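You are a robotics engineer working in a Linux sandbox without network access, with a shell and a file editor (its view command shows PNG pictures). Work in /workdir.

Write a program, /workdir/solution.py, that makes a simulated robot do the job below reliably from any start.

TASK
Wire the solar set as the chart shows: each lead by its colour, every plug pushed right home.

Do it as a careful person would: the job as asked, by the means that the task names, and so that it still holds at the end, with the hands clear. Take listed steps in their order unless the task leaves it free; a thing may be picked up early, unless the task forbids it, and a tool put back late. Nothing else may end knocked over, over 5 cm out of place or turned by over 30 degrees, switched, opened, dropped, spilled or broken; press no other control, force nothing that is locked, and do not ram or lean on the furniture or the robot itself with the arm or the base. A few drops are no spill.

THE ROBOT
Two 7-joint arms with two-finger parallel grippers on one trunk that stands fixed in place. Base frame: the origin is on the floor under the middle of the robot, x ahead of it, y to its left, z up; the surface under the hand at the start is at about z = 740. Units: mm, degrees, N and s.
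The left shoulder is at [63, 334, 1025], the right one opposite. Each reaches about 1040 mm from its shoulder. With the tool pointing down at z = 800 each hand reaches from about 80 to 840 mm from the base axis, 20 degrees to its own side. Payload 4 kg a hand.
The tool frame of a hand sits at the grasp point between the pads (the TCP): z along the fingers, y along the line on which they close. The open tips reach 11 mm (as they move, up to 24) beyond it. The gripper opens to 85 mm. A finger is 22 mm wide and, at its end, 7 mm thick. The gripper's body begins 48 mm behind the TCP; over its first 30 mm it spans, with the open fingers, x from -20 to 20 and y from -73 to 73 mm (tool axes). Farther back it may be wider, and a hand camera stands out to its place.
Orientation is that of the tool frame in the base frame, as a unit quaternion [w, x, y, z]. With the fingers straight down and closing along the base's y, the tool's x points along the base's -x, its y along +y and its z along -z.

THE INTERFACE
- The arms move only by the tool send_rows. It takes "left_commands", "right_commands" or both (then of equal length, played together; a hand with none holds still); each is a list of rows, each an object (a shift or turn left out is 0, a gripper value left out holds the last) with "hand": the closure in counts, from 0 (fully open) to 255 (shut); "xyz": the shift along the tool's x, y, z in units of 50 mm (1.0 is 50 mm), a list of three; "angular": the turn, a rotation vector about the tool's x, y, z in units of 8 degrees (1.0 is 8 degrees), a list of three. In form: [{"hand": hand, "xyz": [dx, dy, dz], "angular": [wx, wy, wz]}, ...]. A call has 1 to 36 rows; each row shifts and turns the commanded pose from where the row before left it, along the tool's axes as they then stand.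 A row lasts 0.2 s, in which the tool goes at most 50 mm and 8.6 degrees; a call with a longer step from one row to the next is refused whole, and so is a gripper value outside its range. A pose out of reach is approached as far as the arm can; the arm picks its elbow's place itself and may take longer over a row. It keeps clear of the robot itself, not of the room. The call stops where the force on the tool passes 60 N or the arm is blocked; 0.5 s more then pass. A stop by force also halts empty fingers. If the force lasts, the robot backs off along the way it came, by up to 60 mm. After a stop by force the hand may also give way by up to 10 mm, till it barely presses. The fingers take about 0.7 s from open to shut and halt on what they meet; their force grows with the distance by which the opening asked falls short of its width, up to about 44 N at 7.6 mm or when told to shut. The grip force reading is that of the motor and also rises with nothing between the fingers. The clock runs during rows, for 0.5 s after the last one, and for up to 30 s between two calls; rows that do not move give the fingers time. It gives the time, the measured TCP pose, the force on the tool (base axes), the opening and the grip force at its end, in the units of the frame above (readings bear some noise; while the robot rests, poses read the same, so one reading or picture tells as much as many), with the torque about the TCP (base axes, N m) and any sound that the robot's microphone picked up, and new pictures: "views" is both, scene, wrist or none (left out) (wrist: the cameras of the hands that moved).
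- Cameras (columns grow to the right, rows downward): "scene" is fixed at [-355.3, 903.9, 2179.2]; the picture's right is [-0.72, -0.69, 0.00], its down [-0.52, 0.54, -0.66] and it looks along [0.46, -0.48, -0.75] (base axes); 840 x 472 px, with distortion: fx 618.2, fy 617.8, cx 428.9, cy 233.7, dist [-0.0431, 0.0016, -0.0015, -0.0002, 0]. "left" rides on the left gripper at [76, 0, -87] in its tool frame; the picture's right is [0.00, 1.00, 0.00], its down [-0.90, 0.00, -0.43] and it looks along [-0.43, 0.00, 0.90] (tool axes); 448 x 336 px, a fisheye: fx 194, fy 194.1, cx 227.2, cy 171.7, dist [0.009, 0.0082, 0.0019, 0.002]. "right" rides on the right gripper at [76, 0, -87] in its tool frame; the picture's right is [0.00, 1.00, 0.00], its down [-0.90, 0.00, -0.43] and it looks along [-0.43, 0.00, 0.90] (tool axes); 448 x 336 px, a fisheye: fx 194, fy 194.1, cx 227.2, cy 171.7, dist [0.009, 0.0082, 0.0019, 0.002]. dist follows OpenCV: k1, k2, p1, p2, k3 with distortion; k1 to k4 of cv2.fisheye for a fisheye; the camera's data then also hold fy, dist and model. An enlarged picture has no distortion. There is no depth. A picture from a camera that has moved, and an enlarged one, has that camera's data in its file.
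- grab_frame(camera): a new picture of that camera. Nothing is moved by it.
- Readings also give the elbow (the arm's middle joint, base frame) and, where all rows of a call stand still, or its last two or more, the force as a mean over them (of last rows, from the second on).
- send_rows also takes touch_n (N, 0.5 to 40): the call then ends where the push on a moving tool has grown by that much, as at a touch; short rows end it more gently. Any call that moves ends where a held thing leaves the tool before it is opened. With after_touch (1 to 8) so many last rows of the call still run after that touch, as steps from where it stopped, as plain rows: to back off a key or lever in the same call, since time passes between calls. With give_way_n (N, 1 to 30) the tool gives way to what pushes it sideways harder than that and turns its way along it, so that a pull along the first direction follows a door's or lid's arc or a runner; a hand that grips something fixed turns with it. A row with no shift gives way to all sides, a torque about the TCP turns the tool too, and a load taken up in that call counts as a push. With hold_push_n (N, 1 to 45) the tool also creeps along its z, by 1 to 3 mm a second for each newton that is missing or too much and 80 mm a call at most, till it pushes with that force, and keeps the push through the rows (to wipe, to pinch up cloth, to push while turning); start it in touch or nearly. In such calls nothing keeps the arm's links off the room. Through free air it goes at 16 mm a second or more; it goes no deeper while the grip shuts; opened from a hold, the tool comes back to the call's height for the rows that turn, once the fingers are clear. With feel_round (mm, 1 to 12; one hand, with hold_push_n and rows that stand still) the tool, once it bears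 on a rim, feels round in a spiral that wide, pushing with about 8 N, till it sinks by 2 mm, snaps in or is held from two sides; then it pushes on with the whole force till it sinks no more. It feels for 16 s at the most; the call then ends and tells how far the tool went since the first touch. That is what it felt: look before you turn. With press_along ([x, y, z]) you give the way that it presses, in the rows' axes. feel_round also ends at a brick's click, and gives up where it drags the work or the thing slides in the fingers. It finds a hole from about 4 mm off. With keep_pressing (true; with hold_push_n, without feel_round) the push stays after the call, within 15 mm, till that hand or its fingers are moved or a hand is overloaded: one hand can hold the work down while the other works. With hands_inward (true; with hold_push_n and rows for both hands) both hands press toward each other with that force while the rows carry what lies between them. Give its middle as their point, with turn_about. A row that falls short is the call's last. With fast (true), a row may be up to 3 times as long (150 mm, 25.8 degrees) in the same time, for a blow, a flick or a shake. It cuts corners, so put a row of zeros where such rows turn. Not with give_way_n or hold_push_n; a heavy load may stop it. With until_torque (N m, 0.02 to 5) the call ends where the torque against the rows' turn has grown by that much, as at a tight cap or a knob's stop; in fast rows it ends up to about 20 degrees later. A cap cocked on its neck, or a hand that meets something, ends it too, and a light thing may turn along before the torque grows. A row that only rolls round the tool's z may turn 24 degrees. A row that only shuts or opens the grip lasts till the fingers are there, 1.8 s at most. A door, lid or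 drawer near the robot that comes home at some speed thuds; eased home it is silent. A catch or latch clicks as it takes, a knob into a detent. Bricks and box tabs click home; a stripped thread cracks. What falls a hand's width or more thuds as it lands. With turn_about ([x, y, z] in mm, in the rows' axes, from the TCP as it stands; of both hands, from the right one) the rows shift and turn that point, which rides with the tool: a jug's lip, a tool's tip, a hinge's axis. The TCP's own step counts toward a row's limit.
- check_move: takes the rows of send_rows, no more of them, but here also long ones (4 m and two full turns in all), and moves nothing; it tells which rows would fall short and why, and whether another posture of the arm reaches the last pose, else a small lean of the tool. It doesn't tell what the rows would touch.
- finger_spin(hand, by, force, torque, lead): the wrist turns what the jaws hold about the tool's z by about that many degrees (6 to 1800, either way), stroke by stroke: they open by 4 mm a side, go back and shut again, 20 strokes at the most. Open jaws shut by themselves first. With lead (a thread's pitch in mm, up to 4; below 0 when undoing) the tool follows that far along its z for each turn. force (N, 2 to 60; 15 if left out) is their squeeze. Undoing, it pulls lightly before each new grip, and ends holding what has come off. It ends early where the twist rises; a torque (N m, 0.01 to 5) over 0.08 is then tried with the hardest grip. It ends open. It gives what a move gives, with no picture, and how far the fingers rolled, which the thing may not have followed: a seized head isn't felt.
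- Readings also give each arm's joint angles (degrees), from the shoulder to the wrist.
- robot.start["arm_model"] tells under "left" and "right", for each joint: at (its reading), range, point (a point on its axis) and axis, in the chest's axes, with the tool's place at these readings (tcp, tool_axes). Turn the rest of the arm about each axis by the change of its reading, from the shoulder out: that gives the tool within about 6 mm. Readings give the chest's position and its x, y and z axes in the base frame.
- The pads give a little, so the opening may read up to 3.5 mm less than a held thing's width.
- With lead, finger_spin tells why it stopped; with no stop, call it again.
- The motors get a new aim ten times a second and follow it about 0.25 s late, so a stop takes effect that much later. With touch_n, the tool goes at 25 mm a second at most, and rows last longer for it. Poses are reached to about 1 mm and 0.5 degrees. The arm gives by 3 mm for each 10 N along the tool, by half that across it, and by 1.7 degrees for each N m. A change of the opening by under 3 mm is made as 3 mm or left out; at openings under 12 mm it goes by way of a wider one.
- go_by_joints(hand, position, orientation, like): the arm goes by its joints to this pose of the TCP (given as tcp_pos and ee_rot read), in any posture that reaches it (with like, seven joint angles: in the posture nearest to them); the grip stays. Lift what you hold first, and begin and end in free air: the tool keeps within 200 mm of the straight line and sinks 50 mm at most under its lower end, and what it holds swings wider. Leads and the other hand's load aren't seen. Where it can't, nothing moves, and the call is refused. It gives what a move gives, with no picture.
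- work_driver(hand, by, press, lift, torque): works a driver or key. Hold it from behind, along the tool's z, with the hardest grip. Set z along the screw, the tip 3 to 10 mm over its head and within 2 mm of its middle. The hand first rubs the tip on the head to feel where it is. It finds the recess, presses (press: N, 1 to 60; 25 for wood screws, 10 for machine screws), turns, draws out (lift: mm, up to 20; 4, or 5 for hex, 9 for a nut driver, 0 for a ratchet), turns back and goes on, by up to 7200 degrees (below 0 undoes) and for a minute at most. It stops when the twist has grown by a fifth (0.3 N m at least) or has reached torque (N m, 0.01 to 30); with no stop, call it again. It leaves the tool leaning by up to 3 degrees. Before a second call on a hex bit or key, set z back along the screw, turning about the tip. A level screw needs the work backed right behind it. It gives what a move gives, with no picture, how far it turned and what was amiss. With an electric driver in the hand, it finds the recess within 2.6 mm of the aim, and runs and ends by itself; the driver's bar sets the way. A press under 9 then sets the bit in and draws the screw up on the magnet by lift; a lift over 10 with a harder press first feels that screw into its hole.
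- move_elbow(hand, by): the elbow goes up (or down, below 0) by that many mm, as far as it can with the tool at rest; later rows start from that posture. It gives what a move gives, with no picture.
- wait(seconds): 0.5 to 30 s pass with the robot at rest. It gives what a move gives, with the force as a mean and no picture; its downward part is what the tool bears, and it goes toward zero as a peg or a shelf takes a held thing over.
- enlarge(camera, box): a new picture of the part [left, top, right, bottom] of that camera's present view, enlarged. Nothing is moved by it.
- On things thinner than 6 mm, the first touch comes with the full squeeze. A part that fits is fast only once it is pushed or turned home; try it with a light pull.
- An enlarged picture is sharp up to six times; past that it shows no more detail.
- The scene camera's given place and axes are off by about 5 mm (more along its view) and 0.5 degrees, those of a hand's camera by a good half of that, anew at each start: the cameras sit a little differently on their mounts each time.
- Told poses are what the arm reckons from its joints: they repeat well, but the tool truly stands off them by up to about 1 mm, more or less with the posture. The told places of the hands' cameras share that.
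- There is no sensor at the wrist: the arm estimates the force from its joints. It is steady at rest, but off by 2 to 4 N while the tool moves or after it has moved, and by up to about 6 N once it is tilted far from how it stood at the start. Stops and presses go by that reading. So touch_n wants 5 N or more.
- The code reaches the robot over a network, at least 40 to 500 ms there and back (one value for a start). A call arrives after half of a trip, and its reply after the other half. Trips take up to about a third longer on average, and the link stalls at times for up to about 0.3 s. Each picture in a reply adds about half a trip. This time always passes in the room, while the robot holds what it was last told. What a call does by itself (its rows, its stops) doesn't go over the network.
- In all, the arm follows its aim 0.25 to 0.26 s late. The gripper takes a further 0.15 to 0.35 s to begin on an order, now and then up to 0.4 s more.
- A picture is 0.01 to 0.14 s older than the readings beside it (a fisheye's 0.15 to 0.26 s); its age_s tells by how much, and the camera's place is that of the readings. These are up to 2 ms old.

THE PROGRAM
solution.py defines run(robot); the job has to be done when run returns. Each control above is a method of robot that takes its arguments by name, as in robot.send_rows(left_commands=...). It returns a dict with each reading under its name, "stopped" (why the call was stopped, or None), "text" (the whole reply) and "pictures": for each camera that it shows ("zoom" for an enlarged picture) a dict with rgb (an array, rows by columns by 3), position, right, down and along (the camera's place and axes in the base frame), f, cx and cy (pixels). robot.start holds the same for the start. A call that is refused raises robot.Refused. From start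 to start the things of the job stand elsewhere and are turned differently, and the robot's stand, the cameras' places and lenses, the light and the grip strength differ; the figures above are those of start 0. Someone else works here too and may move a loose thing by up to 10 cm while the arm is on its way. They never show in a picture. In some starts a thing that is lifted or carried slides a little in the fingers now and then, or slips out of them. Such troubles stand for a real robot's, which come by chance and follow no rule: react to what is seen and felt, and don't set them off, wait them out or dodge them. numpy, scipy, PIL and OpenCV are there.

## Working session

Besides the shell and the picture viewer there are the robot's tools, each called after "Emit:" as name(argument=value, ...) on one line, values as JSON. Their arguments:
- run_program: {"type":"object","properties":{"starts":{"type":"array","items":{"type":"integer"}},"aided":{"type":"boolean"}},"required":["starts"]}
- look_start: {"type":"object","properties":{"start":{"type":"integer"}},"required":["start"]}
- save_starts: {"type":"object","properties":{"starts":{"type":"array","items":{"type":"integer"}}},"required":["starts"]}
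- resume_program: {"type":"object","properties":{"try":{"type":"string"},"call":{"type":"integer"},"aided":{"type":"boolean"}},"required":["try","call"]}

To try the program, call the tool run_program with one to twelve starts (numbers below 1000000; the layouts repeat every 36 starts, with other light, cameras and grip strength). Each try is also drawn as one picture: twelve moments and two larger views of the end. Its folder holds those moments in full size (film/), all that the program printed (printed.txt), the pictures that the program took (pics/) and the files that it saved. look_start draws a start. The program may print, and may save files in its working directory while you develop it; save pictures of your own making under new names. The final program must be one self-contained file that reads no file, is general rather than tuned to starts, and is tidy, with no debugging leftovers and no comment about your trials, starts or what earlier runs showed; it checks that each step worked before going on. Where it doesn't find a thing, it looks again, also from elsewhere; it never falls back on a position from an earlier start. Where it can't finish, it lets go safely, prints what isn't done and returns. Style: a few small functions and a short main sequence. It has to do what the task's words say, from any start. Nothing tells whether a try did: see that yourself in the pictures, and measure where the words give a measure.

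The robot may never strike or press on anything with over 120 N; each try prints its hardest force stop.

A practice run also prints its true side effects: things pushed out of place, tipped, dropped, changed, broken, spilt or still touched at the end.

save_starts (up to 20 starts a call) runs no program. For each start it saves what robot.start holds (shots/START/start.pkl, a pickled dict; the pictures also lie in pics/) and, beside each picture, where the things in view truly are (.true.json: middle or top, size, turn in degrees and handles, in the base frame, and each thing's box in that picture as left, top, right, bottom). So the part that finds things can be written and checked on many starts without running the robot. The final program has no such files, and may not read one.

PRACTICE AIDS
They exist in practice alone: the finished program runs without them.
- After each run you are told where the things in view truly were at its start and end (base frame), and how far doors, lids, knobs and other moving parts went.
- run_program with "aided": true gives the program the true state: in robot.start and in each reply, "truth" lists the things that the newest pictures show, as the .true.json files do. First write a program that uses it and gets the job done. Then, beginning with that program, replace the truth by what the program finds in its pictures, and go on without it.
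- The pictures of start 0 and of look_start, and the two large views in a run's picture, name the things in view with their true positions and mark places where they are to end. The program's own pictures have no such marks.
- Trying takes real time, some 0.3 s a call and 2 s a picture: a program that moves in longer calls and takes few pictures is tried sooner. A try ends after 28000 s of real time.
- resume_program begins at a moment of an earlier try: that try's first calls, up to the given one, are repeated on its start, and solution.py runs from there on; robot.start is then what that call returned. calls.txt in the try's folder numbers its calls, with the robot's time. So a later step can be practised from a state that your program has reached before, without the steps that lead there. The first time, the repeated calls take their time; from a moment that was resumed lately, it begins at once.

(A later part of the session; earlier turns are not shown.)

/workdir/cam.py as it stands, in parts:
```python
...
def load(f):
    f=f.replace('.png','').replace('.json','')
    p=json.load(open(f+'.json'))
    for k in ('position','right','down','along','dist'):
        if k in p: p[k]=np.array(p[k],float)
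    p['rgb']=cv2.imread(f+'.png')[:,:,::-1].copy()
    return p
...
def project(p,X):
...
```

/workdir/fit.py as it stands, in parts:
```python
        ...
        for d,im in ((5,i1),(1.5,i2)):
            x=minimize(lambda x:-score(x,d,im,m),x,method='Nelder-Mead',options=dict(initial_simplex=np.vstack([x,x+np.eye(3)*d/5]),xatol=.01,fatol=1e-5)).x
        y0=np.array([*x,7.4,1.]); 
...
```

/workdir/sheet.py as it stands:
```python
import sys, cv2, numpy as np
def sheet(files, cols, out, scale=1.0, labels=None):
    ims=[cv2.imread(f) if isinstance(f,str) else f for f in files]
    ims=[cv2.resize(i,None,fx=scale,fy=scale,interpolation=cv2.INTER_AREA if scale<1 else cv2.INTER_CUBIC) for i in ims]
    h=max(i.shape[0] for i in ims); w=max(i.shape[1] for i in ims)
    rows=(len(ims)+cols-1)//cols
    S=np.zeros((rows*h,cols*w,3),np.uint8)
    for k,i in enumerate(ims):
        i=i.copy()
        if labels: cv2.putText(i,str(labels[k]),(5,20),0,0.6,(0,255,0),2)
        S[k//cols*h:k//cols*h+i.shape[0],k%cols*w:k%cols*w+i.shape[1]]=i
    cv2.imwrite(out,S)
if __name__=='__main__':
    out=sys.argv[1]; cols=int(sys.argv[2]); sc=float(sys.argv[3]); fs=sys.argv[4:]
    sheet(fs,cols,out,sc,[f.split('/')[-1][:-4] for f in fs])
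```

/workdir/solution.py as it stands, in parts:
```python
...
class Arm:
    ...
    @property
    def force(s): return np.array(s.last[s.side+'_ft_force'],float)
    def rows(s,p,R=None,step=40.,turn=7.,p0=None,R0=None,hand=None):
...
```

Emit:
resume_program(try="runs/005_start2", call=19, aided=true)

```text
start 2: the program ran to its end; ended at 77 s after 40 calls; force stops 0; side effects: none; picture: runs/009_start2/film.png
truly, at the start (base frame, mm): yellow lead middle [436.0, -151.0, 743.0]; yellow plug middle [461.0, -42.0, 748.0], turned -55.0 degrees; yellow plug middle [548.0, -164.0, 748.0], turned -55.0 degrees; red lead middle [516.0, -365.0, 743.0]; red plug middle [556.0, -261.0, 748.0], turned -63.0 degrees; red plug middle [624.0, -394.0, 748.0], turned -63.0 degrees; white lead middle [472.0, 485.0, 743.0]; white plug middle [583.0, 498.0, 748.0], turned -125.0 degrees; white plug middle [496.0, 376.0, 748.0], turned -125.0 degrees; blue lead middle [415.0, 181.0, 743.0]; blue plug middle [520.0, 219.0, 748.0], turned -112.0 degrees; blue plug middle [465.0, 80.0, 748.0], turned -112.0 degrees
truly, at the end (base frame, mm): yellow lead middle [448.0, -187.0, 747.0]; yellow plug middle [461.0, -42.0, 748.0], turned -54.0 degrees; yellow plug middle [591.0, -285.0, 780.0], turned -90.0 degrees; red lead middle [516.0, -365.0, 743.0]; red plug middle [556.0, -261.0, 748.0], turned -63.0 degrees; red plug middle [624.0, -394.0, 748.0], turned -63.0 degrees; white lead middle [472.0, 485.0, 743.0]; white plug middle [583.0, 498.0, 748.0], turned -125.0 degrees; white plug middle [496.0, 376.0, 748.0], turned -125.0 degrees; blue lead middle [415.0, 181.0, 743.0]; blue plug middle [520.0, 219.0, 748.0], turned -112.0 degrees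; blue plug middle [465.0, 80.0, 748.0], turned -112.0 degrees; clay pot middle [940.0, -500.0, 782.0], turned -90.0 degrees; wiring chart middle [883.0, 18.0, 873.0], turned -78.0 degrees
]
(1.5, 0) [ 567.5 -283.1  801.5] F [-0.7  0.4 -0.7] None [] [([574.0, -283.0, 781.0], 90)]
  [ 576.7 -284.8  800.7] F [-6.6 -2.   1. ] None [] [([584.0, -285.0, 780.0], 90)]
  [ 578.2 -284.5  800.6] F [-12.7  -1.2   4.1] None [] [([585.0, -285.0, 780.0], 90)]
(0, -2) [ 568.  -284.9  799.3] F [-0.1 -0.6 -0.6] None [] [([575.0, -285.0, 779.0], 90)]
  [ 576.7 -284.7  800.4] F [-8.  -0.4  3.9] None [] [([583.0, -285.0, 780.0], 90)]
  [ 578.4 -284.7  800.5] F [-12.3   0.3   6.4] None [] [([585.0, -285.0, 780.0], 90)]
(0, 2) [ 567.7 -285.1  802.9] F [-1.7 -0.1 -0.2] None [] [([574.0, -285.0, 782.0], 90)]
  [ 576.5 -284.8  801. ] F [-7.   0.7 -1.1] None [] [([583.0, -285.0, 780.0], 89)]
  [ 578.1 -284.6  801.5] F [-12.7   0.5  -0.1] None [] [([585.0, -285.0, 780.0], 89)]
(3, 0) [ 567.7 -281.9  800.7] F [-1.6  0.  -0.3] None [] [([575.0, -282.0, 780.0], 90)]
  [ 576.8 -284.1  800.9] F [-7.3 -2.3  1.3] None [] [([584.0, -285.0, 780.0], 90)]
  [ 578.5 -284.1  801.1] F [-13.3  -1.9   4.4] None [] [([585.0, -285.0, 780.0], 89)]
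feel [ 584.4 -283.3  805.3] F [-2.7  0.4  0.3] stopped in row 3 (right hand): it sank and bears again, or is held from two sides; the commanded pose is now the measured one ['the right tool went since the first touch: [8.4, 0.3, 4.2]', 'stopped in row 3 (right hand): it sank and bears again, or is held from two sides; the commanded pose is now the measured one'] [([587.0, -285.0, 784.0], 80)]
rest [ 584.3 -283.3  805.3] F [-3.7  0.4  1.3] None [] [([587.0, -285.0, 784.0], 80)]
pull [ 584.1 -283.3  805.1] F [ 4.8  0.4 -3.3] None [] [([587.0, -285.0, 783.0], 80)]
pull [ 583.9 -283.3  805. ] F [11.6  0.4 -5.2] None [] [([587.0, -285.0, 783.0], 81)]
pull [ 583.5 -283.4  804.8] F [18.7  0.1 -7.7] None [] [([587.0, -285.0, 783.0], 81)]
pull [ 583.3 -283.4  804.7] F [ 24.6   0.8 -10.4] None [] [([587.0, -285.0, 783.0], 81)]
pull [ 565.2 -283.5  805.2] F [-1.   0.8 -0.9] None [] [([568.0, -285.0, 783.0], 80)]
rolled [ 564.9 -293.6  799.4] F [-2.4 -0.9 -1.5] None [] [([571.0, -285.0, 780.0], 91)]
hold [ 585.2 -293.6  799.5] F [-39.1  -4.6  16.3] None ['heard: snap'] [([591.0, -285.0, 780.0], 90)]
rest [ 585.2 -293.6  799.6] F [-38.8  -4.6  16.3] None [] [([591.0, -285.0, 780.0], 90)]
open [ 585.3 -293.6  799.6] F [-2.6 -0.7  0.1] None [] [([591.0, -285.0, 780.0], 90)]
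away [ 585.9 -312.8  840.5] F [-1.8 -0.2 -1.1] None [] [([591.0, -285.0, 780.0], 90)]
dict_keys(['stopped', 'text', '5.44 times; it has an f, cx and cy of its own', 'truth', 'pictures'])
```

```bash
cd /workdir; python3 - <<'E'
from cam import *
import pickle,glob
from sheet import sheet
B={'panel':(360,45,0,70,70),'sheet':(360,100,30,200,235),'batt':(195,58,-2,75,100),'ctrl':(0,100,0,80,70),'lamp':(-182,39,0,78,70),'glass':(-182,30,9,69,165),'pump':(-335,57,0,70,70),'motor':(-335,57,10,60,125)}
ims=[]
for f,xf,yc,crop in (('shots/10/pics/000_scene',655,50,(60,60,520,420)),('shots/1/pics/000_scene',655,-50,(380,40,740,420)),('runs/004_start2/pics/003_left',605,50,(0,100,448,336)),('runs/004_start2/pics/001_right',605,50,(0,100,448,336))):
    p=load(f); k=2; im=cv2.resize(p['rgb'][:,:,::-1],None,fx=k,fy=k,interpolation=cv2.INTER_CUBIC)
    for v,hw,u0,u1,h in B.values():
        z0=740 if u0<=0 else 810
        C=np.array([[xf+u,yc+v+s*hw,z] for z in (z0,740+h) for u,s in ((u0,-1),(u0,1),(u1,1),(u1,-1))],float)
        for a,b in [(i,(i+1)%4) for i in range(4)]+[(4+i,4+(i+1)%4) for i in range(4)]+[(i,i+4) for i in range(4)]:
            uv=project(p,np.linspace(C[a],C[b],8))*k+.5; cv2.polylines(im,[uv.astype(np.int32)],False,(0,255,0),1)
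    ims.append(im[crop[1]*k:crop[3]*k,crop[0]*k:crop[2]*k])
S=np.zeros((1240,1830,3),np.uint8)
for im,(y,x) in zip(ims,((0,0),(0,930),(765,0),(765,930))): S[y:y+im.shape[0],x:x+im.shape[1]]=im
cv2.imwrite('tmp/a.png',S)
# colours
import json
F={}
for s in range(12):
    tr={}
    for c in ('scene','left','right'):
        for t in json.load(open(f'shots/{s}/pics/000_{c}.true.json'))['things']:
            if 'plug' in t['name']: tr[tuple(t['centre'])]=t
    for f in glob.glob(f'runs/007_start{s}/pics/00[0145]_[lr]*.png'):
        p=load(f); L=np.log(p['rgb'].astype(np.float32)+8); ft=np.stack([L[...,0]-L[...,1],L[...,2]-L[...,1],L.mean(2)],-1)
        X,Y=np.meshgrid(np.arange(430,540,5.),p['position'][1]+np.arange(-200,200,5.))
        uv=project(p,np.stack([X,Y,0*X+740],-1)).reshape(-1,2).round().astype(int); T=ft[uv[:,1].clip(0,335),uv[:,0].clip(0,447)]; tab=np.median(T,0)
        F.setdefault('table',[]).append(tab); F.setdefault('tablevar',[]).extend((T-tab)[::40])
        for c,t in tr.items():
            if abs(c[1]-p['position'][1])>200: continue
            u,v=project(p,np.array(c)+[0,0,4]).round().astype(int)
            if 5<v<185: F.setdefault(t['name'],[]).append(ft[v,u]-tab)
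for k,v in F.items(): print(k,len(v),np.percentile(v,[3,15,50,85,97],axis=0).T.round(2).tolist())
E
```

```text
table 72 [[0.21, 0.24, 0.27, 0.31, 0.36], [-0.37, -0.36, -0.33, -0.29, -0.26], [4.71, 4.82, 4.9, 5.02, 5.06]]
tablevar 3168 [[-0.15, -0.02, -0.0, 0.01, 0.04], [-0.12, -0.02, 0.0, 0.02, 0.26], [-0.3, -0.12, 0.0, 0.06, 0.17]]
yellow plug 63 [[-0.26, -0.2, -0.15, -0.08, -0.05], [-0.95, -0.65, -0.48, -0.34, -0.24], [0.09, 0.21, 0.28, 0.37, 0.4]]
red plug 40 [[0.53, 0.58, 0.67, 0.8, 0.86], [0.05, 0.1, 0.14, 0.19, 0.21], [-0.35, -0.26, -0.13, -0.07, 0.05]]
blue plug 57 [[-0.71, -0.66, -0.59, -0.51, -0.47], [0.64, 0.68, 0.75, 0.78, 0.79], [-0.11, -0.07, 0.01, 0.11, 0.2]]
white plug 47 [[-0.3, -0.28, -0.24, -0.21, -0.19], [0.22, 0.25, 0.29, 0.32, 0.34], [0.44, 0.5, 0.6, 0.68, 0.7]]
```

View /workdir/tmp/a.png

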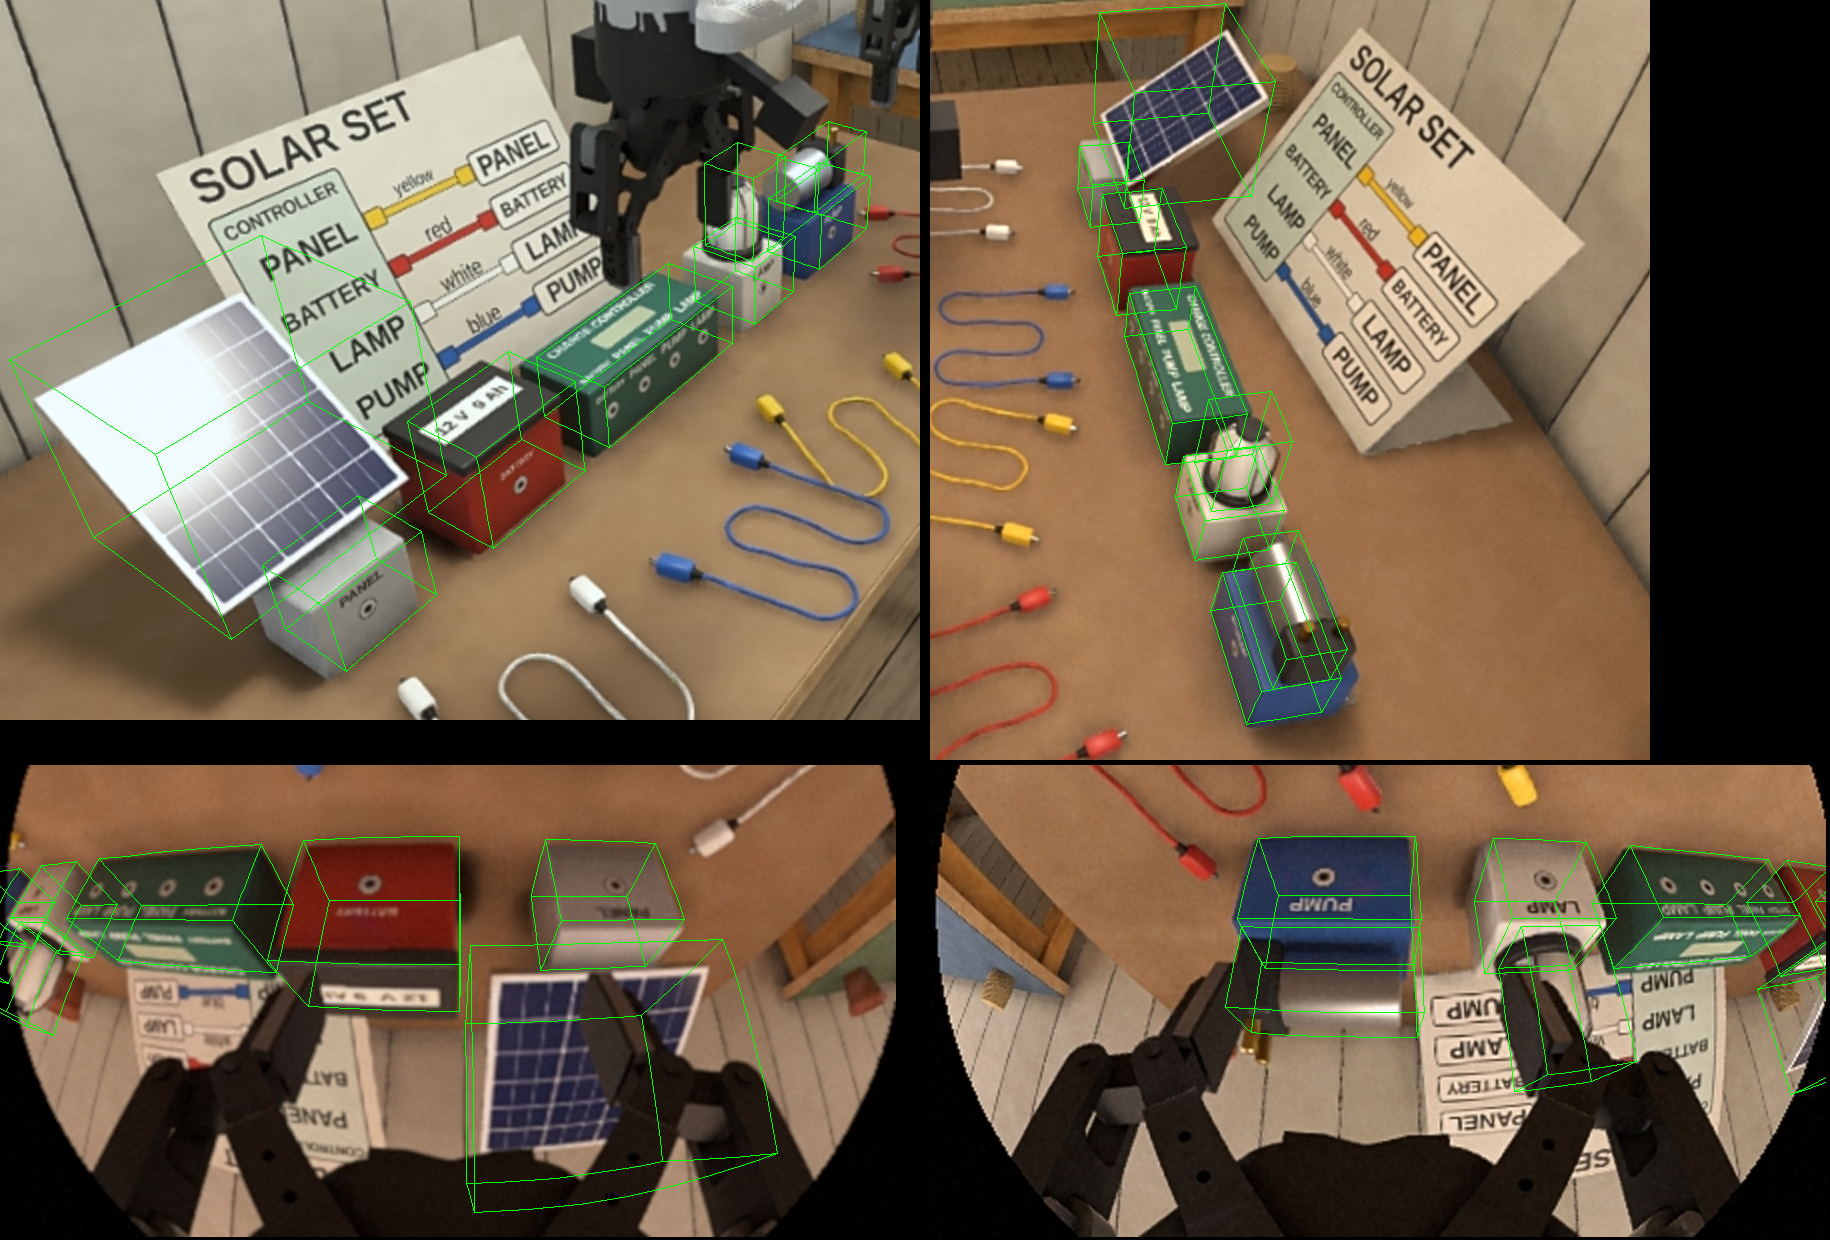

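```bash
cd /workdir; cat > core.py <<'E'
"""Wire the solar set: eight plugs into eight sockets, found with the hand cameras."""
from dataclasses import dataclass
from itertools import product

import cv2
import numpy as np
from scipy.ndimage import map_coordinates, maximum_filter
from scipy.optimize import minimize
from scipy.spatial.transform import Rotation

# ---- What the chart and the labels say ----
CHART = {"PANEL": "yellow", "BATTERY": "red", "LAMP": "white", "PUMP": "blue"}
PORTS = ("BATTERY", "PANEL", "PUMP", "LAMP")  # on the controller, from left to right

# ---- Sizes (mm) ----
TABLE = 740.0
SOCKET_Z = TABLE + 40
HOUSINGS = {"PANEL": (47, 80), "BATTERY": (60, 115), "LAMP": (41, 190), "PUMP": (60, 155),
            "CONTROLLER": (30, 76)}  # half the width about a socket, height
PLUG_HALF, BODY_END, PIN_END = 8.0, 15.0, 24.0  # from the middle of a plug
OPEN, SHUT = 170, 255  # gripper counts; OPEN is about 28 mm
PITCH = 25.0  # the fingers lean forward, which keeps the hand clear of the housings
X, Y, Z = np.eye(3)


class Trouble(Exception):
    """A step did not work."""


# ---- Geometry ----

def turn(axis, degrees):
    return Rotation.from_rotvec(np.radians(degrees) * axis).as_matrix()


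def tool_axes(yaw=0.0, pitch=0.0):
    """Fingers down, leaning by pitch toward the heading yaw; the camera is behind them."""
    return turn(Z, yaw) @ turn(Y, -pitch) @ np.diag([-1.0, 1.0, -1.0])


def circle(n):
    angles = np.linspace(0, 2 * np.pi, n, endpoint=False)
    return np.stack([np.zeros(n), np.cos(angles), np.sin(angles)], axis=1)


def plug_shape():
    """Corners of a plug's body and of its dark sleeve; x runs toward the pin."""
    square = np.sign(circle(16)) * np.abs(circle(16)) ** 0.43
    body = [s * X + r * square for s, r in ((15, 7), (13, 8), (-12, 8), (-15, 6))]
    sleeve = [s * X + r * circle(12) for s, r in ((-15, 4.2), (-24, 3.0))]
    return np.vstack(body), np.vstack(sleeve)


BODY, SLEEVE = plug_shape()


@dataclass
class Plug:
    colour: str
    middle: np.ndarray
    yaw: float
    score: float


@dataclass
class Socket:
    name: str
    housing: str
    place: np.ndarray
    filled: bool = False

    @property
    def colour(self):
        return CHART[self.name]


# ---- Pictures ----

def ramp(value, low, high):
    return np.clip((value - low) / (high - low), 0, 1)


class View:
    """A picture with its camera, sampled at points in space."""

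    def __init__(self, picture, position):
        self.data, self.position = picture, position
        self.axes = np.array([picture["right"], picture["down"], picture["along"]])
        self.log = np.log(picture["rgb"].astype(np.float32) + 8)

    def project(self, points):
        x, y, z = np.moveaxis((points - self.position) @ self.axes.T, -1, 0)
        if self.data.get("model") == "fisheye":
            radius = np.hypot(x, y) + 1e-9
            angle = np.arctan2(radius, z)
            scale = angle * np.polyval([*self.data["dist"][::-1], 1], angle ** 2) / radius
        else:
            scale = 1 / np.maximum(z, 1e-3)
        f = self.data["f"]
        return np.stack([self.data["cx"] + f * x * scale,
                         self.data["cy"] + self.data.get("fy", f) * y * scale], axis=-1)

    def at(self, image, points):
        return sample(image, self.project(points))

    def colours(self, table):
        """How much each pixel (0 to 1) is of each colour, judged against the table's colour."""
        r, g, b = np.moveaxis(cv2.GaussianBlur(self.log, (0, 0), 0.6) - table, -1, 0)
        red, blue, light = r - g, b - g, (r + g + b) / 3
        cool = blue - red
        return {"red": ramp(red, 0.2, 0.5) * ramp(blue, -0.3, -0.1),
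                "yellow": ramp(-blue - red, 0.15, 0.45) * ramp(-cool, -0.1, 0.1),
                "blue": ramp(cool, 0.7, 1.0) * ramp(blue, 0.25, 0.45),
                "green": ramp(-red, 0.45, 0.6) * ramp(-blue, -0.4, -0.25),
                "white": ramp(cool, 0.15, 0.35) * ramp(-cool, -1.0, -0.75) * ramp(light, -0.4, -0.1),
                "dark": ramp(-light, 0.3, 0.9)}


def sample(image, pixels):
    where = [pixels[..., 1], pixels[..., 0]]
    if image.ndim == 2:
        return map_coordinates(image, where, order=1)
    return np.stack([map_coordinates(image[..., c], where, order=1) for c in range(3)], axis=-1)


def grid(xs, ys, z):
    x, y = np.meshgrid(xs, ys, indexing="ij")
    return np.stack([x, y, np.full(x.shape, z)], axis=-1)


def peaks(image, size, least):
    return [tuple(p) for p in np.argwhere((image == maximum_filter(image, size)) & (image > least))]


def outline(pixels, n=48):
    """Points spread along the convex outline of the pixels, and the outward normals there."""
    hull = cv2.convexHull(pixels.astype(np.float32))[:, 0].astype(float)
    sides = np.roll(hull, -1, axis=0) - hull
    lengths = np.linalg.norm(sides, axis=1)
    ends = np.cumsum(lengths)
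    way = (np.arange(n) + 0.5) * ends[-1] / n
    side = np.searchsorted(ends, way)
    along = sides[side] / lengths[side, None]
    points = hull[side] + along * (way - ends[side] + lengths[side])[:, None]
    return points, along[:, ::-1] * [1, -1]


def contrast(view, shapes, gap):
    """How well the outlines of shapes, as (corners, map of their colour), lie on edges."""
    total = 0.0
    for corners, inside in shapes:
        points, out = outline(view.project(corners))
        step = sample(view.log, points - gap * out) - sample(view.log, points + gap * out)
        step = np.tanh(1.5 * np.linalg.norm(step, axis=1))
        total += np.mean(step * sample(inside, points - (gap + 1) * out))
    return total / len(shapes)


def fit(view, shapes_at, guesses, steps, gaps):
    """The parameters, and their score, with which shapes_at() fits the picture best."""
    best = max(guesses, key=lambda p: contrast(view, shapes_at(np.asarray(p, float)), gaps[0]))
    for gap in gaps:
        simplex = np.vstack([best, best + np.diag(steps) * gap / gaps[0]])
        found = minimize(lambda p: -contrast(view, shapes_at(p), gap), best, method="Nelder-Mead",
                         options={"initial_simplex": simplex, "xatol": 0.02, "fatol": 1e-4})
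        best = found.x
    return best, -found.fun


# ---- The hands ----

class Hand:
    """One arm with its camera. Both hands share the dict of the latest readings."""

    def __init__(self, robot, side, readings):
        self.robot, self.side, self.readings = robot, side, readings
        self.sign = 1 if side == "left" else -1
        self.shoulder = np.add(robot.start["arm_model"][side]["point"][1], readings["chest position"])
        self.camera = robot.start["pictures"][side]
        self.mount = self.axes.T @ (self.camera["position"] - self.place)
        self.optics = np.array([self.camera[k] for k in ("right", "down", "along")]) @ self.axes
        self.table = None

    def read(self, name):
        return np.array(self.readings[f"{self.side}_{name}"], float)

    @property
    def place(self):
        return self.read("tcp_pos")

    @property
    def axes(self):
        return Rotation.from_quat(np.roll(self.read("ee_rot"), -1)).as_matrix()

    def rows(self, poses, step=np.inf, swing=np.inf):
        place, axes, rows = self.place, self.axes, []
        for goal, goal_axes in poses:
            spin = Rotation.from_matrix(axes.T @ goal_axes).as_rotvec(degrees=True)
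            n = 1 + int(max(np.linalg.norm(goal - place) / step, np.linalg.norm(spin) / swing))
            for i in range(n):
                now = axes @ turn(spin, i / n)
                rows.append({"xyz": list(now.T @ (goal - place) / n / 50), "angular": list(spin / n / 8)})
            place, axes = goal, goal_axes
        return rows

    def send(self, rows, **options):
        for i in range(0, len(rows), 36):
            reply = self.robot.send_rows(**{f"{self.side}_commands": rows[i:i + 36]}, **options)
            self.readings.update(reply)
            if reply["stopped"]:
                break
        return reply

    def reaches(self, *poses):
        reply = self.robot.check_move(**{f"{self.side}_commands": self.rows(poses)})
        return "fall short" not in reply["text"]

    def move(self, *poses, step=40.0):
        """Go through the poses in straight lines and come to rest at the last."""
        reply = self.send(self.rows(poses, step, 8.0) + [{}])
        if not reply["stopped"] and np.linalg.norm(self.place - poses[-1][0]) > 2:
            reply = self.send(self.rows(poses[-1:], step, 8.0) + [{}])
        if reply["stopped"] or np.linalg.norm(self.place - poses[-1][0]) > 5:
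            raise Trouble(f"the {self.side} hand fell short ({reply['stopped']})")

    def travel(self, place, axes):
        """Go to a pose high over the table, in another posture if the joints call for it."""
        if not self.reaches((place, axes)):
            quaternion = np.roll(Rotation.from_matrix(axes).as_quat(), 1)
            try:
                self.readings.update(self.robot.go_by_joints(
                    hand=self.side, position=list(place), orientation=list(quaternion)))
            except self.robot.Refused as refusal:
                raise Trouble(f"the {self.side} hand is out of reach") from refusal
        self.move((place, axes))

    def grip(self, counts):
        self.send([{"hand": counts}, {}])
        return float(self.read("opening"))

    def look(self, point=None, size=90):
        """A picture of the hand's camera: the whole view, or enlarged about a point."""
        position = self.place + self.axes @ self.mount
        if point is None:
            return View(self.robot.grab_frame(camera=self.side)["pictures"][self.side], position)
        lens = dict(self.camera, **dict(zip(("right", "down", "along"), self.optics @ self.axes.T)))
        u, v = View(lens, position).project(point)
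        box = [int(u - size / 2), int(v - size / 2), int(u + size / 2), int(v + size / 2)]
        return View(self.robot.enlarge(camera=self.side, box=box)["pictures"]["zoom"], position)

    def camera_at(self, position, axes):
        """The pose of the hand that puts its camera at that position."""
        return position - axes @ self.mount, axes


def calibrate(hand):
    """Find where the camera truly sits on the hand, from the look of the two finger pads."""
    half = hand.grip(OPEN) / 2
    view = hand.look(hand.place + hand.axes @ [10, 0, 5])
    pads = [np.array([[10.0, side * (half + y), z] for y in (0.9, 6.2) for z in (-12.5, 22.0)])
            for side in (1, -1)]
    pads = [hand.place + pad @ hand.axes.T for pad in pads]
    grey = view.log.mean(axis=2)
    level = np.median(view.at(grey, np.array([pad.mean(axis=0) for pad in pads])))
    anything = np.ones_like(grey)
    guesses = [g @ view.axes for g in product(np.arange(-6, 6.1), np.arange(-6, 6.1, 1.5), (-3, 0, 3))]
    shift, score = fit(view, lambda p: [(pad - p, anything) for pad in pads], guesses, [1, 1, 1], (4, 1.5))
    print("CAL", hand.side, half, (hand.mount + hand.axes.T @ shift).round(2), round(score, 2))
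    hand.mount = hand.mount + hand.axes.T @ shift


# ---- Finding things ----

def find_controller(hands):
    """The foot of the green controller's front, at its middle."""
    for x, y in ((400, 130), (460, 220), (340, 220)):
        for hand in hands:
            hand.travel(np.array([x, hand.sign * y, 1020.0]), tool_axes(0, 15))
        found = []
        for hand in hands:
            view = hand.look()
            near = view.at(view.log, grid(np.arange(x + 20, x + 130, 5), hand.sign * y + np.arange(-200, 200, 5), TABLE))
            hand.table = np.median(near, axis=(0, 1))
            points = grid(np.arange(400, 900, 2), np.arange(-400, 400, 2), TABLE)
            green = view.at(view.colours(hand.table)["green"], points) > 0.5
            count, labels, stats, _ = cv2.connectedComponentsWithStats(green.astype(np.uint8))
            if count > 1 and stats[1:, 4].max() > 1000:
                blob = points[labels == 1 + stats[1:, 4].argmax()]
                foot = blob[blob[:, 0] < blob[:, 0].min() + 20]
                found.append([np.percentile(foot[:, 0], 10), np.mean(foot[:, 1]), TABLE])
        if found:
            return np.mean(found, axis=0)
    raise Trouble("no controller in sight")


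def lookouts(hands, origin, shift=(0, 0, 0)):
    """Bring the cameras to four places along the table in turn, and park each hand after."""
    for hand in hands:
        for side in (125, 375):
            hand.travel(*hand.camera_at(origin + [-170, hand.sign * side, 290] + shift, tool_axes(0, 7)))
            yield hand
        park(hand, origin)


def park(hand, origin):
    hand.travel(origin + [-200, hand.sign * 520, 260], tool_axes(0, 7))


def rings_in(view, table, origin):
    """Sockets in a picture, each as (place, colour of its housing): a pale ring round a hole."""
    points = grid(origin[0] + np.arange(-25, 25.0), view.position[1] + np.arange(-170, 170, 0.5), SOCKET_Z)
    grey = view.log.mean(axis=2)
    hole = np.mean([view.at(grey, points + d) for d in circle(3)], axis=0)
    ring = np.array([view.at(grey, points + d) for d in 4.9 * circle(10)])
    score = (ring.mean(axis=0) - 1.5 * ring.std(axis=0) - hole) * (hole > 1)
    colours = view.colours(table)
    for peak in peaks(score, (51, 61), 0.9):
        around = {c: view.at(colours[c], points[peak] + 12 * circle(12)).mean() for c in ("red", "blue", "green")}
        colour = max(around, key=around.get)
        yield points[peak], colour if around[colour] > 0.4 else "pale"


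def find_sockets(hands, origin):
    seen = []
    for shift in ((0, 0, 0), (-30, 60, -50), (-30, -60, -50)):
        for hand in lookouts(hands, origin, shift):
            view = hand.look(np.array([origin[0], hand.place[1], SOCKET_Z]), 200)
            for place, colour in rings_in(view, hand.table, origin):
                if all(abs(place[1] - other[1]) > 20 for other, _ in seen):
                    seen.append((place, colour))
        seen.sort(key=lambda ring: -ring[0][1])
        print("RINGS", origin.round(), [(p.round(1).tolist(), c) for p, c in seen])
        of = {c: [p for p, colour in seen if colour == c] for c in ("green", "red", "blue", "pale")}
        if [len(places) for places in of.values()] == [4, 1, 1, 2]:
            loads = zip(("BATTERY", "PUMP", "PANEL", "LAMP"), of["red"] + of["blue"] + of["pale"])
            return ([Socket(name, "CONTROLLER", place) for name, place in zip(PORTS, of["green"])]
                    + [Socket(name, name, place) for name, place in loads])
    raise Trouble("not all sockets are in sight")


def plugs_in(view, table, colour, xs, ys):
    """Loose plugs of a colour on that part of the table, the best first."""
    colours = view.colours(table)
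    own, dark = colours[colour], colours["dark"]
    points = grid(xs, ys, TABLE + PLUG_HALF + 2)
    pitch = xs[1] - xs[0]
    filled = cv2.GaussianBlur(view.at(own, points), (0, 0), 5 / pitch)
    body = grid([-11, -5, 0, 5, 11], [-5, 0, 5], 2).reshape(-1, 3)
    beside = np.array([[x, y, 0] for x in (-12, 0, 12) for y in (-16, 16)] + [[27, y, 0] for y in (-5, 5)])
    sleeve, cable = np.array([[-19, 0, 1], [-22, 0, 1]]), np.array([[-28, 0, 0], [-32, 0, -1]])
    yaws = np.arange(-180, 180, 7.5)
    turns = np.array([turn(Z, yaw) for yaw in yaws])
    found = []
    for peak in peaks(filled, int(20 / pitch), 0.55):
        middles = points[peak] + grid(np.arange(-6, 7, 1.5), np.arange(-6, 7, 1.5), -2).reshape(-1, 3)

        def mean(image, spots):
            return view.at(image, middles[:, None, None] + spots @ turns.transpose(0, 2, 1)).mean(axis=-1)

        score = (mean(own, body) - mean(own, beside)
                 + 0.3 * (mean(dark, sleeve) - mean(own, sleeve) + mean(own, cable)))
        i, j = np.unravel_index(score.argmax(), score.shape)
        found.append(Plug(colour, middles[i], yaws[j], score[i, j]))
    return sorted((plug for plug in found if plug.score > 0.75), key=lambda plug: -plug.score)


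def hidden(view, point, sockets):
    """Whether the line of sight to a point of the table meets a housing or a seated plug."""
    line = point + np.linspace(0, 0.5, 60)[:, None] * (view.position - point)
    seated = [s.place - 18 * X for s in sockets if s.filled]
    return in_housing(line, sockets, 0).any() or any(
        (np.abs(line - middle) < [26, 13, 10]).all(axis=1).any() for middle in seated)


def in_housing(points, sockets, margin):
    inside = np.zeros(len(points), bool)
    for socket in sockets:
        half, height = HOUSINGS[socket.housing]
        x, y, _ = (points - socket.place).T
        inside |= (x > -margin) & (abs(y) < half + margin) & (points[:, 2] < TABLE + height + margin)
    return inside


def find_plugs(hands, origin, sockets, shift=(0, 0, 0)):
    found = []
    for hand in lookouts(hands, origin, shift):
        view = hand.look()
        xs, ys = origin[0] + np.arange(-320, 70, 2), view.position[1] + np.arange(-300, 300, 2)
        for colour in {s.colour for s in sockets if not s.filled}:
            for plug in plugs_in(view, hand.table, colour, xs, ys):
                if not hidden(view, plug.middle, sockets):
                    plug.score -= abs(plug.middle[1] - view.position[1]) / 1500
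                    found.append(plug)
    plugs = []
    for plug in sorted(found, key=lambda plug: -plug.score):
        same = [other for other in plugs if other.colour == plug.colour]
        wanted = sum(s.colour == plug.colour and not s.filled for s in sockets)
        if len(same) < wanted and all(np.linalg.norm(plug.middle - o.middle) > 15 for o in same):
            plugs.append(plug)
    return plugs


def plug_outlines(view, table, colour):
    colours = view.colours(table)
    return lambda middle, axes: [(middle + BODY @ axes.T, colours[colour])] * 2 + [
        (middle + SLEEVE @ axes.T, colours["dark"])]


def look_closely(hand, plug, pitch):
    """The plug's place again, seen down the line on which the fingers will come."""
    axes = tool_axes(plug.yaw, pitch)
    hand.travel(*hand.camera_at(plug.middle - 260 * axes[:, 2], axes))
    view = hand.look(plug.middle, 100)
    around = np.arange(-50, 50, 1.5)
    near = plugs_in(view, hand.table, plug.colour, plug.middle[0] + around, plug.middle[1] + around)
    if not near:
        raise Trouble(f"the {plug.colour} plug is not where it was")
    near = min(near, key=lambda other: np.linalg.norm(other.middle - plug.middle))
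    outlines = plug_outlines(view, hand.table, plug.colour)
    (dx, dy, yaw), score = fit(view, lambda p: outlines(near.middle + [p[0], p[1], 0], turn(Z, p[2])),
                               [(0, 0, near.yaw)], [1.5, 1.5, 5], (4, 1.5))
    print("CLOSE", (near.middle + [dx, dy, 0]).round(1), round(yaw, 1), round(score, 2), round(near.score, 2))
    return Plug(plug.colour, near.middle + [dx, dy, 0], yaw, score)


# ---- Picking and plugging ----

def hold_offset(pitch):
    """From a level plug's middle to the TCP: behind its front, the finger tips just off the table."""
    lean = np.radians(pitch)
    return np.array([-1 - 24 * np.sin(lean), 0, 24 * np.cos(lean) + 11 * np.sin(lean) + 2 - PLUG_HALF])


def holding(middle, plug_axes, pitch):
    """The pose of the hand that holds a plug so."""
    return middle + plug_axes @ hold_offset(pitch), plug_axes @ tool_axes(0, pitch)


def stretch(hand, pose):
    place, axes = pose
    return np.linalg.norm(place - 310 * axes[:, 2] - hand.shoulder)


def roll_for(hand, socket, pitch):
    """The least roll about the round pin with which the hand reaches the socket, or None."""
    for roll in (0, 10, 20, 30):
        axes = turn(X, -hand.sign * roll)
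        if stretch(hand, holding(socket.place, axes, pitch)) < 700:
            return axes
    return None


def pick(hand, plug, pitch):
    plug = look_closely(hand, plug, pitch)
    place, axes = holding(plug.middle, turn(Z, plug.yaw), pitch)
    hand.move((place - 100 * axes[:, 2], axes), (place - 25 * axes[:, 2], axes))
    reply = hand.send(hand.rows([(place, axes)], 5) + [{}], touch_n=10)
    opening = hand.grip(SHUT)
    print("PICK", hand.place - place, reply["stopped"], opening)
    hand.move((place - 60 * axes[:, 2], axes), step=20)
    if not 13 < hand.read("opening") < 20:
        raise Trouble(f"the {plug.colour} plug is not in the fingers")


def held_plug(hand, view, colour, pitch):
    """The middle and the axes of the plug in the fingers."""
    level = hand.axes @ tool_axes(0, pitch).T
    middle = hand.place - level @ hold_offset(pitch)
    outlines = plug_outlines(view, hand.table, colour)

    def pose(p):
        return middle + level @ [p[0], 0, p[1]], level @ turn(Y, p[2])

    guesses = list(product(np.arange(-10, 10.1, 2), np.arange(-8, 8.1, 1), np.arange(-24, 25, 8)))
    slide, score = fit(view, lambda p: outlines(*pose(p)), guesses, [1, 1, 4], (5, 2))
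    print("HELD", slide.round(1), round(score, 2))
    return pose(slide)


def ring_place(view, guess):
    grey = view.log.mean(axis=2)
    level = np.median(view.at(grey, guess + 4 * circle(8)))
    dark = ramp(level - grey, 0.2, 0.6)
    anything = np.ones_like(grey)
    guesses = list(product([0], np.arange(-4, 4.1, 0.5), np.arange(-4, 4.1, 0.5)))
    shift, score = fit(view, lambda p: [(guess + p + 2.9 * circle(24), dark), (guess + p + 6.8 * circle(24), 1 - dark)],
                       guesses, [0.5, 0.5, 0.5], (3, 1.5))
    print("RING", (guess + shift).round(1), shift.round(1), round(score, 2))
    return guess + shift


def push_home(hand, gap):
    """Push straight ahead till the plug snaps in; then take the load off the arm."""
    start, axes, rest = hand.place, hand.axes, hand.read("ft_force")
    sent, snapped = 0.0, False
    for advance in [gap + 8] + [4] * 8:
        rows = [{"xyz": list(axes.T @ X * 2 / 50)}] * round(advance / 2)
        reply = hand.send(rows + [{}, {}])
        sent += 2 * len(rows)
        push, depth = (rest - hand.read("ft_force"))[0], hand.place[0] - start[0] - gap
        print("   push", round(push, 1), round(depth, 1), "snap" in reply["text"], (hand.place - start).round(1)[1:], (hand.read("ft_force") - rest).round(1)[1:])
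        if snapped or reply["stopped"] or push > 48:
            break
        snapped = "snap" in reply["text"]
    if not reply["stopped"]:
        hand.send([{"xyz": list(axes.T @ (hand.place - start - sent * X) / 3 / 50)}] * 3 + [{}])
    return snapped


def plug_in(hand, socket, pitch):
    level = roll_for(hand, socket, pitch)
    hand.move(holding(socket.place + [-150, 0, 50], level, pitch),
              holding(socket.place + [-90, 0, 15], level, pitch), step=25)
    hand.move(holding(socket.place - (PIN_END + 22) * X, level, pitch), step=15)
    if hand.read("opening") < 13:
        raise Trouble(f"the {socket.colour} plug slipped out")
    view = hand.look(socket.place - 40 * X)
    middle, axes = held_plug(hand, view, socket.colour, pitch)
    ring = ring_place(view, socket.place)
    carry = level @ axes.T
    goal = (ring - (PIN_END + 4) * X + carry @ (hand.place - middle), carry @ hand.axes)
    hand.move(goal, step=8)
    socket.filled = push_home(hand, ring[0] - PIN_END - (hand.place + carry @ (middle - goal[0]) * 0)[0] + (goal[0][0] - ring[0] + PIN_END + 4))
    if not socket.filled:
        hand.move((hand.place - 40 * X, hand.axes), step=8)
        raise Trouble("no snap")


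def let_go(hand):
    hand.grip(OPEN)
    up = hand.place - 50 * hand.axes[:, 2]
    hand.move((up, hand.axes), (np.array([up[0] - 40, up[1], TABLE + 200]), hand.axes), step=25)


def next_job(hands, plugs, sockets):
    jobs = []
    begun = {s.colour for s in sockets if s.filled}
    order = ["blue", "yellow", "white", "red"]
    for plug, socket, hand in product(plugs, sockets, hands):
        if socket.filled or socket.colour != plug.colour or roll_for(hand, socket, PITCH) is None:
            continue
        reach = stretch(hand, holding(plug.middle, turn(Z, plug.yaw), PITCH))
        mates = [p.middle[1] for p in plugs if p.colour == plug.colour]
        free = [s.place[1] for s in sockets if s.colour == plug.colour and not s.filled]
        crossed = (plug.middle[1] == max(mates)) != (socket.place[1] == max(free))
        if reach < 720:
            jobs.append(((order.index(plug.colour), crossed, socket.housing != "CONTROLLER", reach + stretch(hand, holding(socket.place, np.eye(3), PITCH))), hand, plug, socket))
    if not jobs:
        raise Trouble("no plug in reach")
    return min(jobs, key=lambda job: job[0])[1:]


def run(robot):
    readings = dict(robot.start)
    hands = [Hand(robot, side, readings) for side in ("left", "right")]
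    for hand in hands:
        calibrate(hand)
    origin = find_controller(hands)
    sockets = find_sockets(hands, origin)
    origin[0] = np.median([s.place[0] for s in sockets])
    for _ in range(11):
        if all(s.filled for s in sockets):
            break
        hand = None
        try:
            plugs = find_plugs(hands, origin, sockets)
            print("PLUGS", [(p.colour[0], *p.middle[:2].round().astype(int).tolist(), int(p.yaw), round(float(p.score), 2)) for p in plugs])
            hand, plug, socket = next_job(hands, plugs, sockets)
            print("JOB", hand.side, plug.colour, plug.middle, socket.name, socket.housing, readings["t"])
            pick(hand, plug, PITCH)
            plug_in(hand, socket, PITCH)
        except Trouble as trouble:
            print("TROUBLE", trouble)
        if hand:
            let_go(hand)
    print("not done:", [(s.name, s.housing) for s in sockets if not s.filled])
E
cat > dev.py <<'E'

# ---- dev ----
import builtins as _b, os as _os
_log=open('log.txt','w')
def print(*a): _b.print(*a,file=_log); _log.flush()
_run=run
def run(robot):
    global _log
    _log=open('log.txt','w')
    np.set_printoptions(suppress=True,precision=1)
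    _run(robot)
E
cat core.py dev.py > solution.py; python3 -c "import ast;ast.parse(open('solution.py').read())"
```

```text
(no output)
```

Emit:
run_program(starts=[1])

```text
start 1: the program crashed; ended at 58 s after 59 calls; force stops 0; side effects: none; picture: runs/010_start1/film.png
truly, at the start (base frame, mm): yellow lead middle [444.0, -115.0, 743.0]; yellow plug middle [552.0, -84.0, 748.0], turned -116.0 degrees; yellow plug middle [487.0, -219.0, 748.0], turned -116.0 degrees; red lead middle [429.0, -386.0, 743.0]; red plug middle [492.0, -293.0, 748.0], turned -76.0 degrees; red plug middle [528.0, -439.0, 748.0], turned -76.0 degrees; white lead middle [462.0, 347.0, 743.0]; white plug middle [560.0, 403.0, 748.0], turned -102.0 degrees; white plug middle [528.0, 256.0, 748.0], turned -102.0 degrees; blue lead middle [492.0, 67.0, 743.0]; blue plug middle [586.0, 129.0, 748.0], turned -98.0 degrees; blue plug middle [564.0, -20.0, 748.0], turned -98.0 degrees
truly, at the end (base frame, mm): yellow lead middle [444.0, -115.0, 743.0]; yellow plug middle [552.0, -84.0, 748.0], turned -116.0 degrees; yellow plug middle [487.0, -219.0, 748.0], turned -116.0 degrees; red lead middle [429.0, -386.0, 743.0]; red plug middle [492.0, -293.0, 748.0], turned -76.0 degrees; red plug middle [528.0, -439.0, 748.0], turned -76.0 degrees; white lead middle [462.0, 347.0, 743.0]; white plug middle [560.0, 403.0, 748.0], turned -102.0 degrees; white plug middle [528.0, 256.0, 748.0], turned -102.0 degrees; blue lead middle [492.0, 67.0, 743.0]; blue plug middle [586.0, 129.0, 748.0], turned -98.0 degrees; blue plug middle [564.0, -20.0, 748.0], turned -98.0 degrees
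Traceback (most recent call last):
  File "solution.py", line 587, in run
    _run(robot)
    ~~~~^^^^^^^
  File "solution.py", line 559, in run
    sockets = find_sockets(hands, origin)
  File "solution.py", line 338, in find_sockets
    raise Trouble("not all sockets are in sight")
<run_path>.Trouble: not all sockets are in sight
```

```bash
cd /workdir; ls runs/010_start1; cat runs/010_start1/log.txt; python3 sheet.py tmp/a.png 4 0.8 $(ls runs/010_start1/pics/*.png | grep -v 000_ | head -8)
```

```text
calls.txt
film
film.png
log.txt
pics
printed.txt
solution.py
CAL left 14.05 [ 74.9  -1.4 -88.3] 0.69
CAL right 14.45 [ 77.2   1.1 -87.7] 0.73
RINGS [743. -22. 740.] []
RINGS [743. -22. 740.] [([762.0, -89.1, 780.0], 'green')]
RINGS [743. -22. 740.] [([762.0, -89.1, 780.0], 'green')]
```

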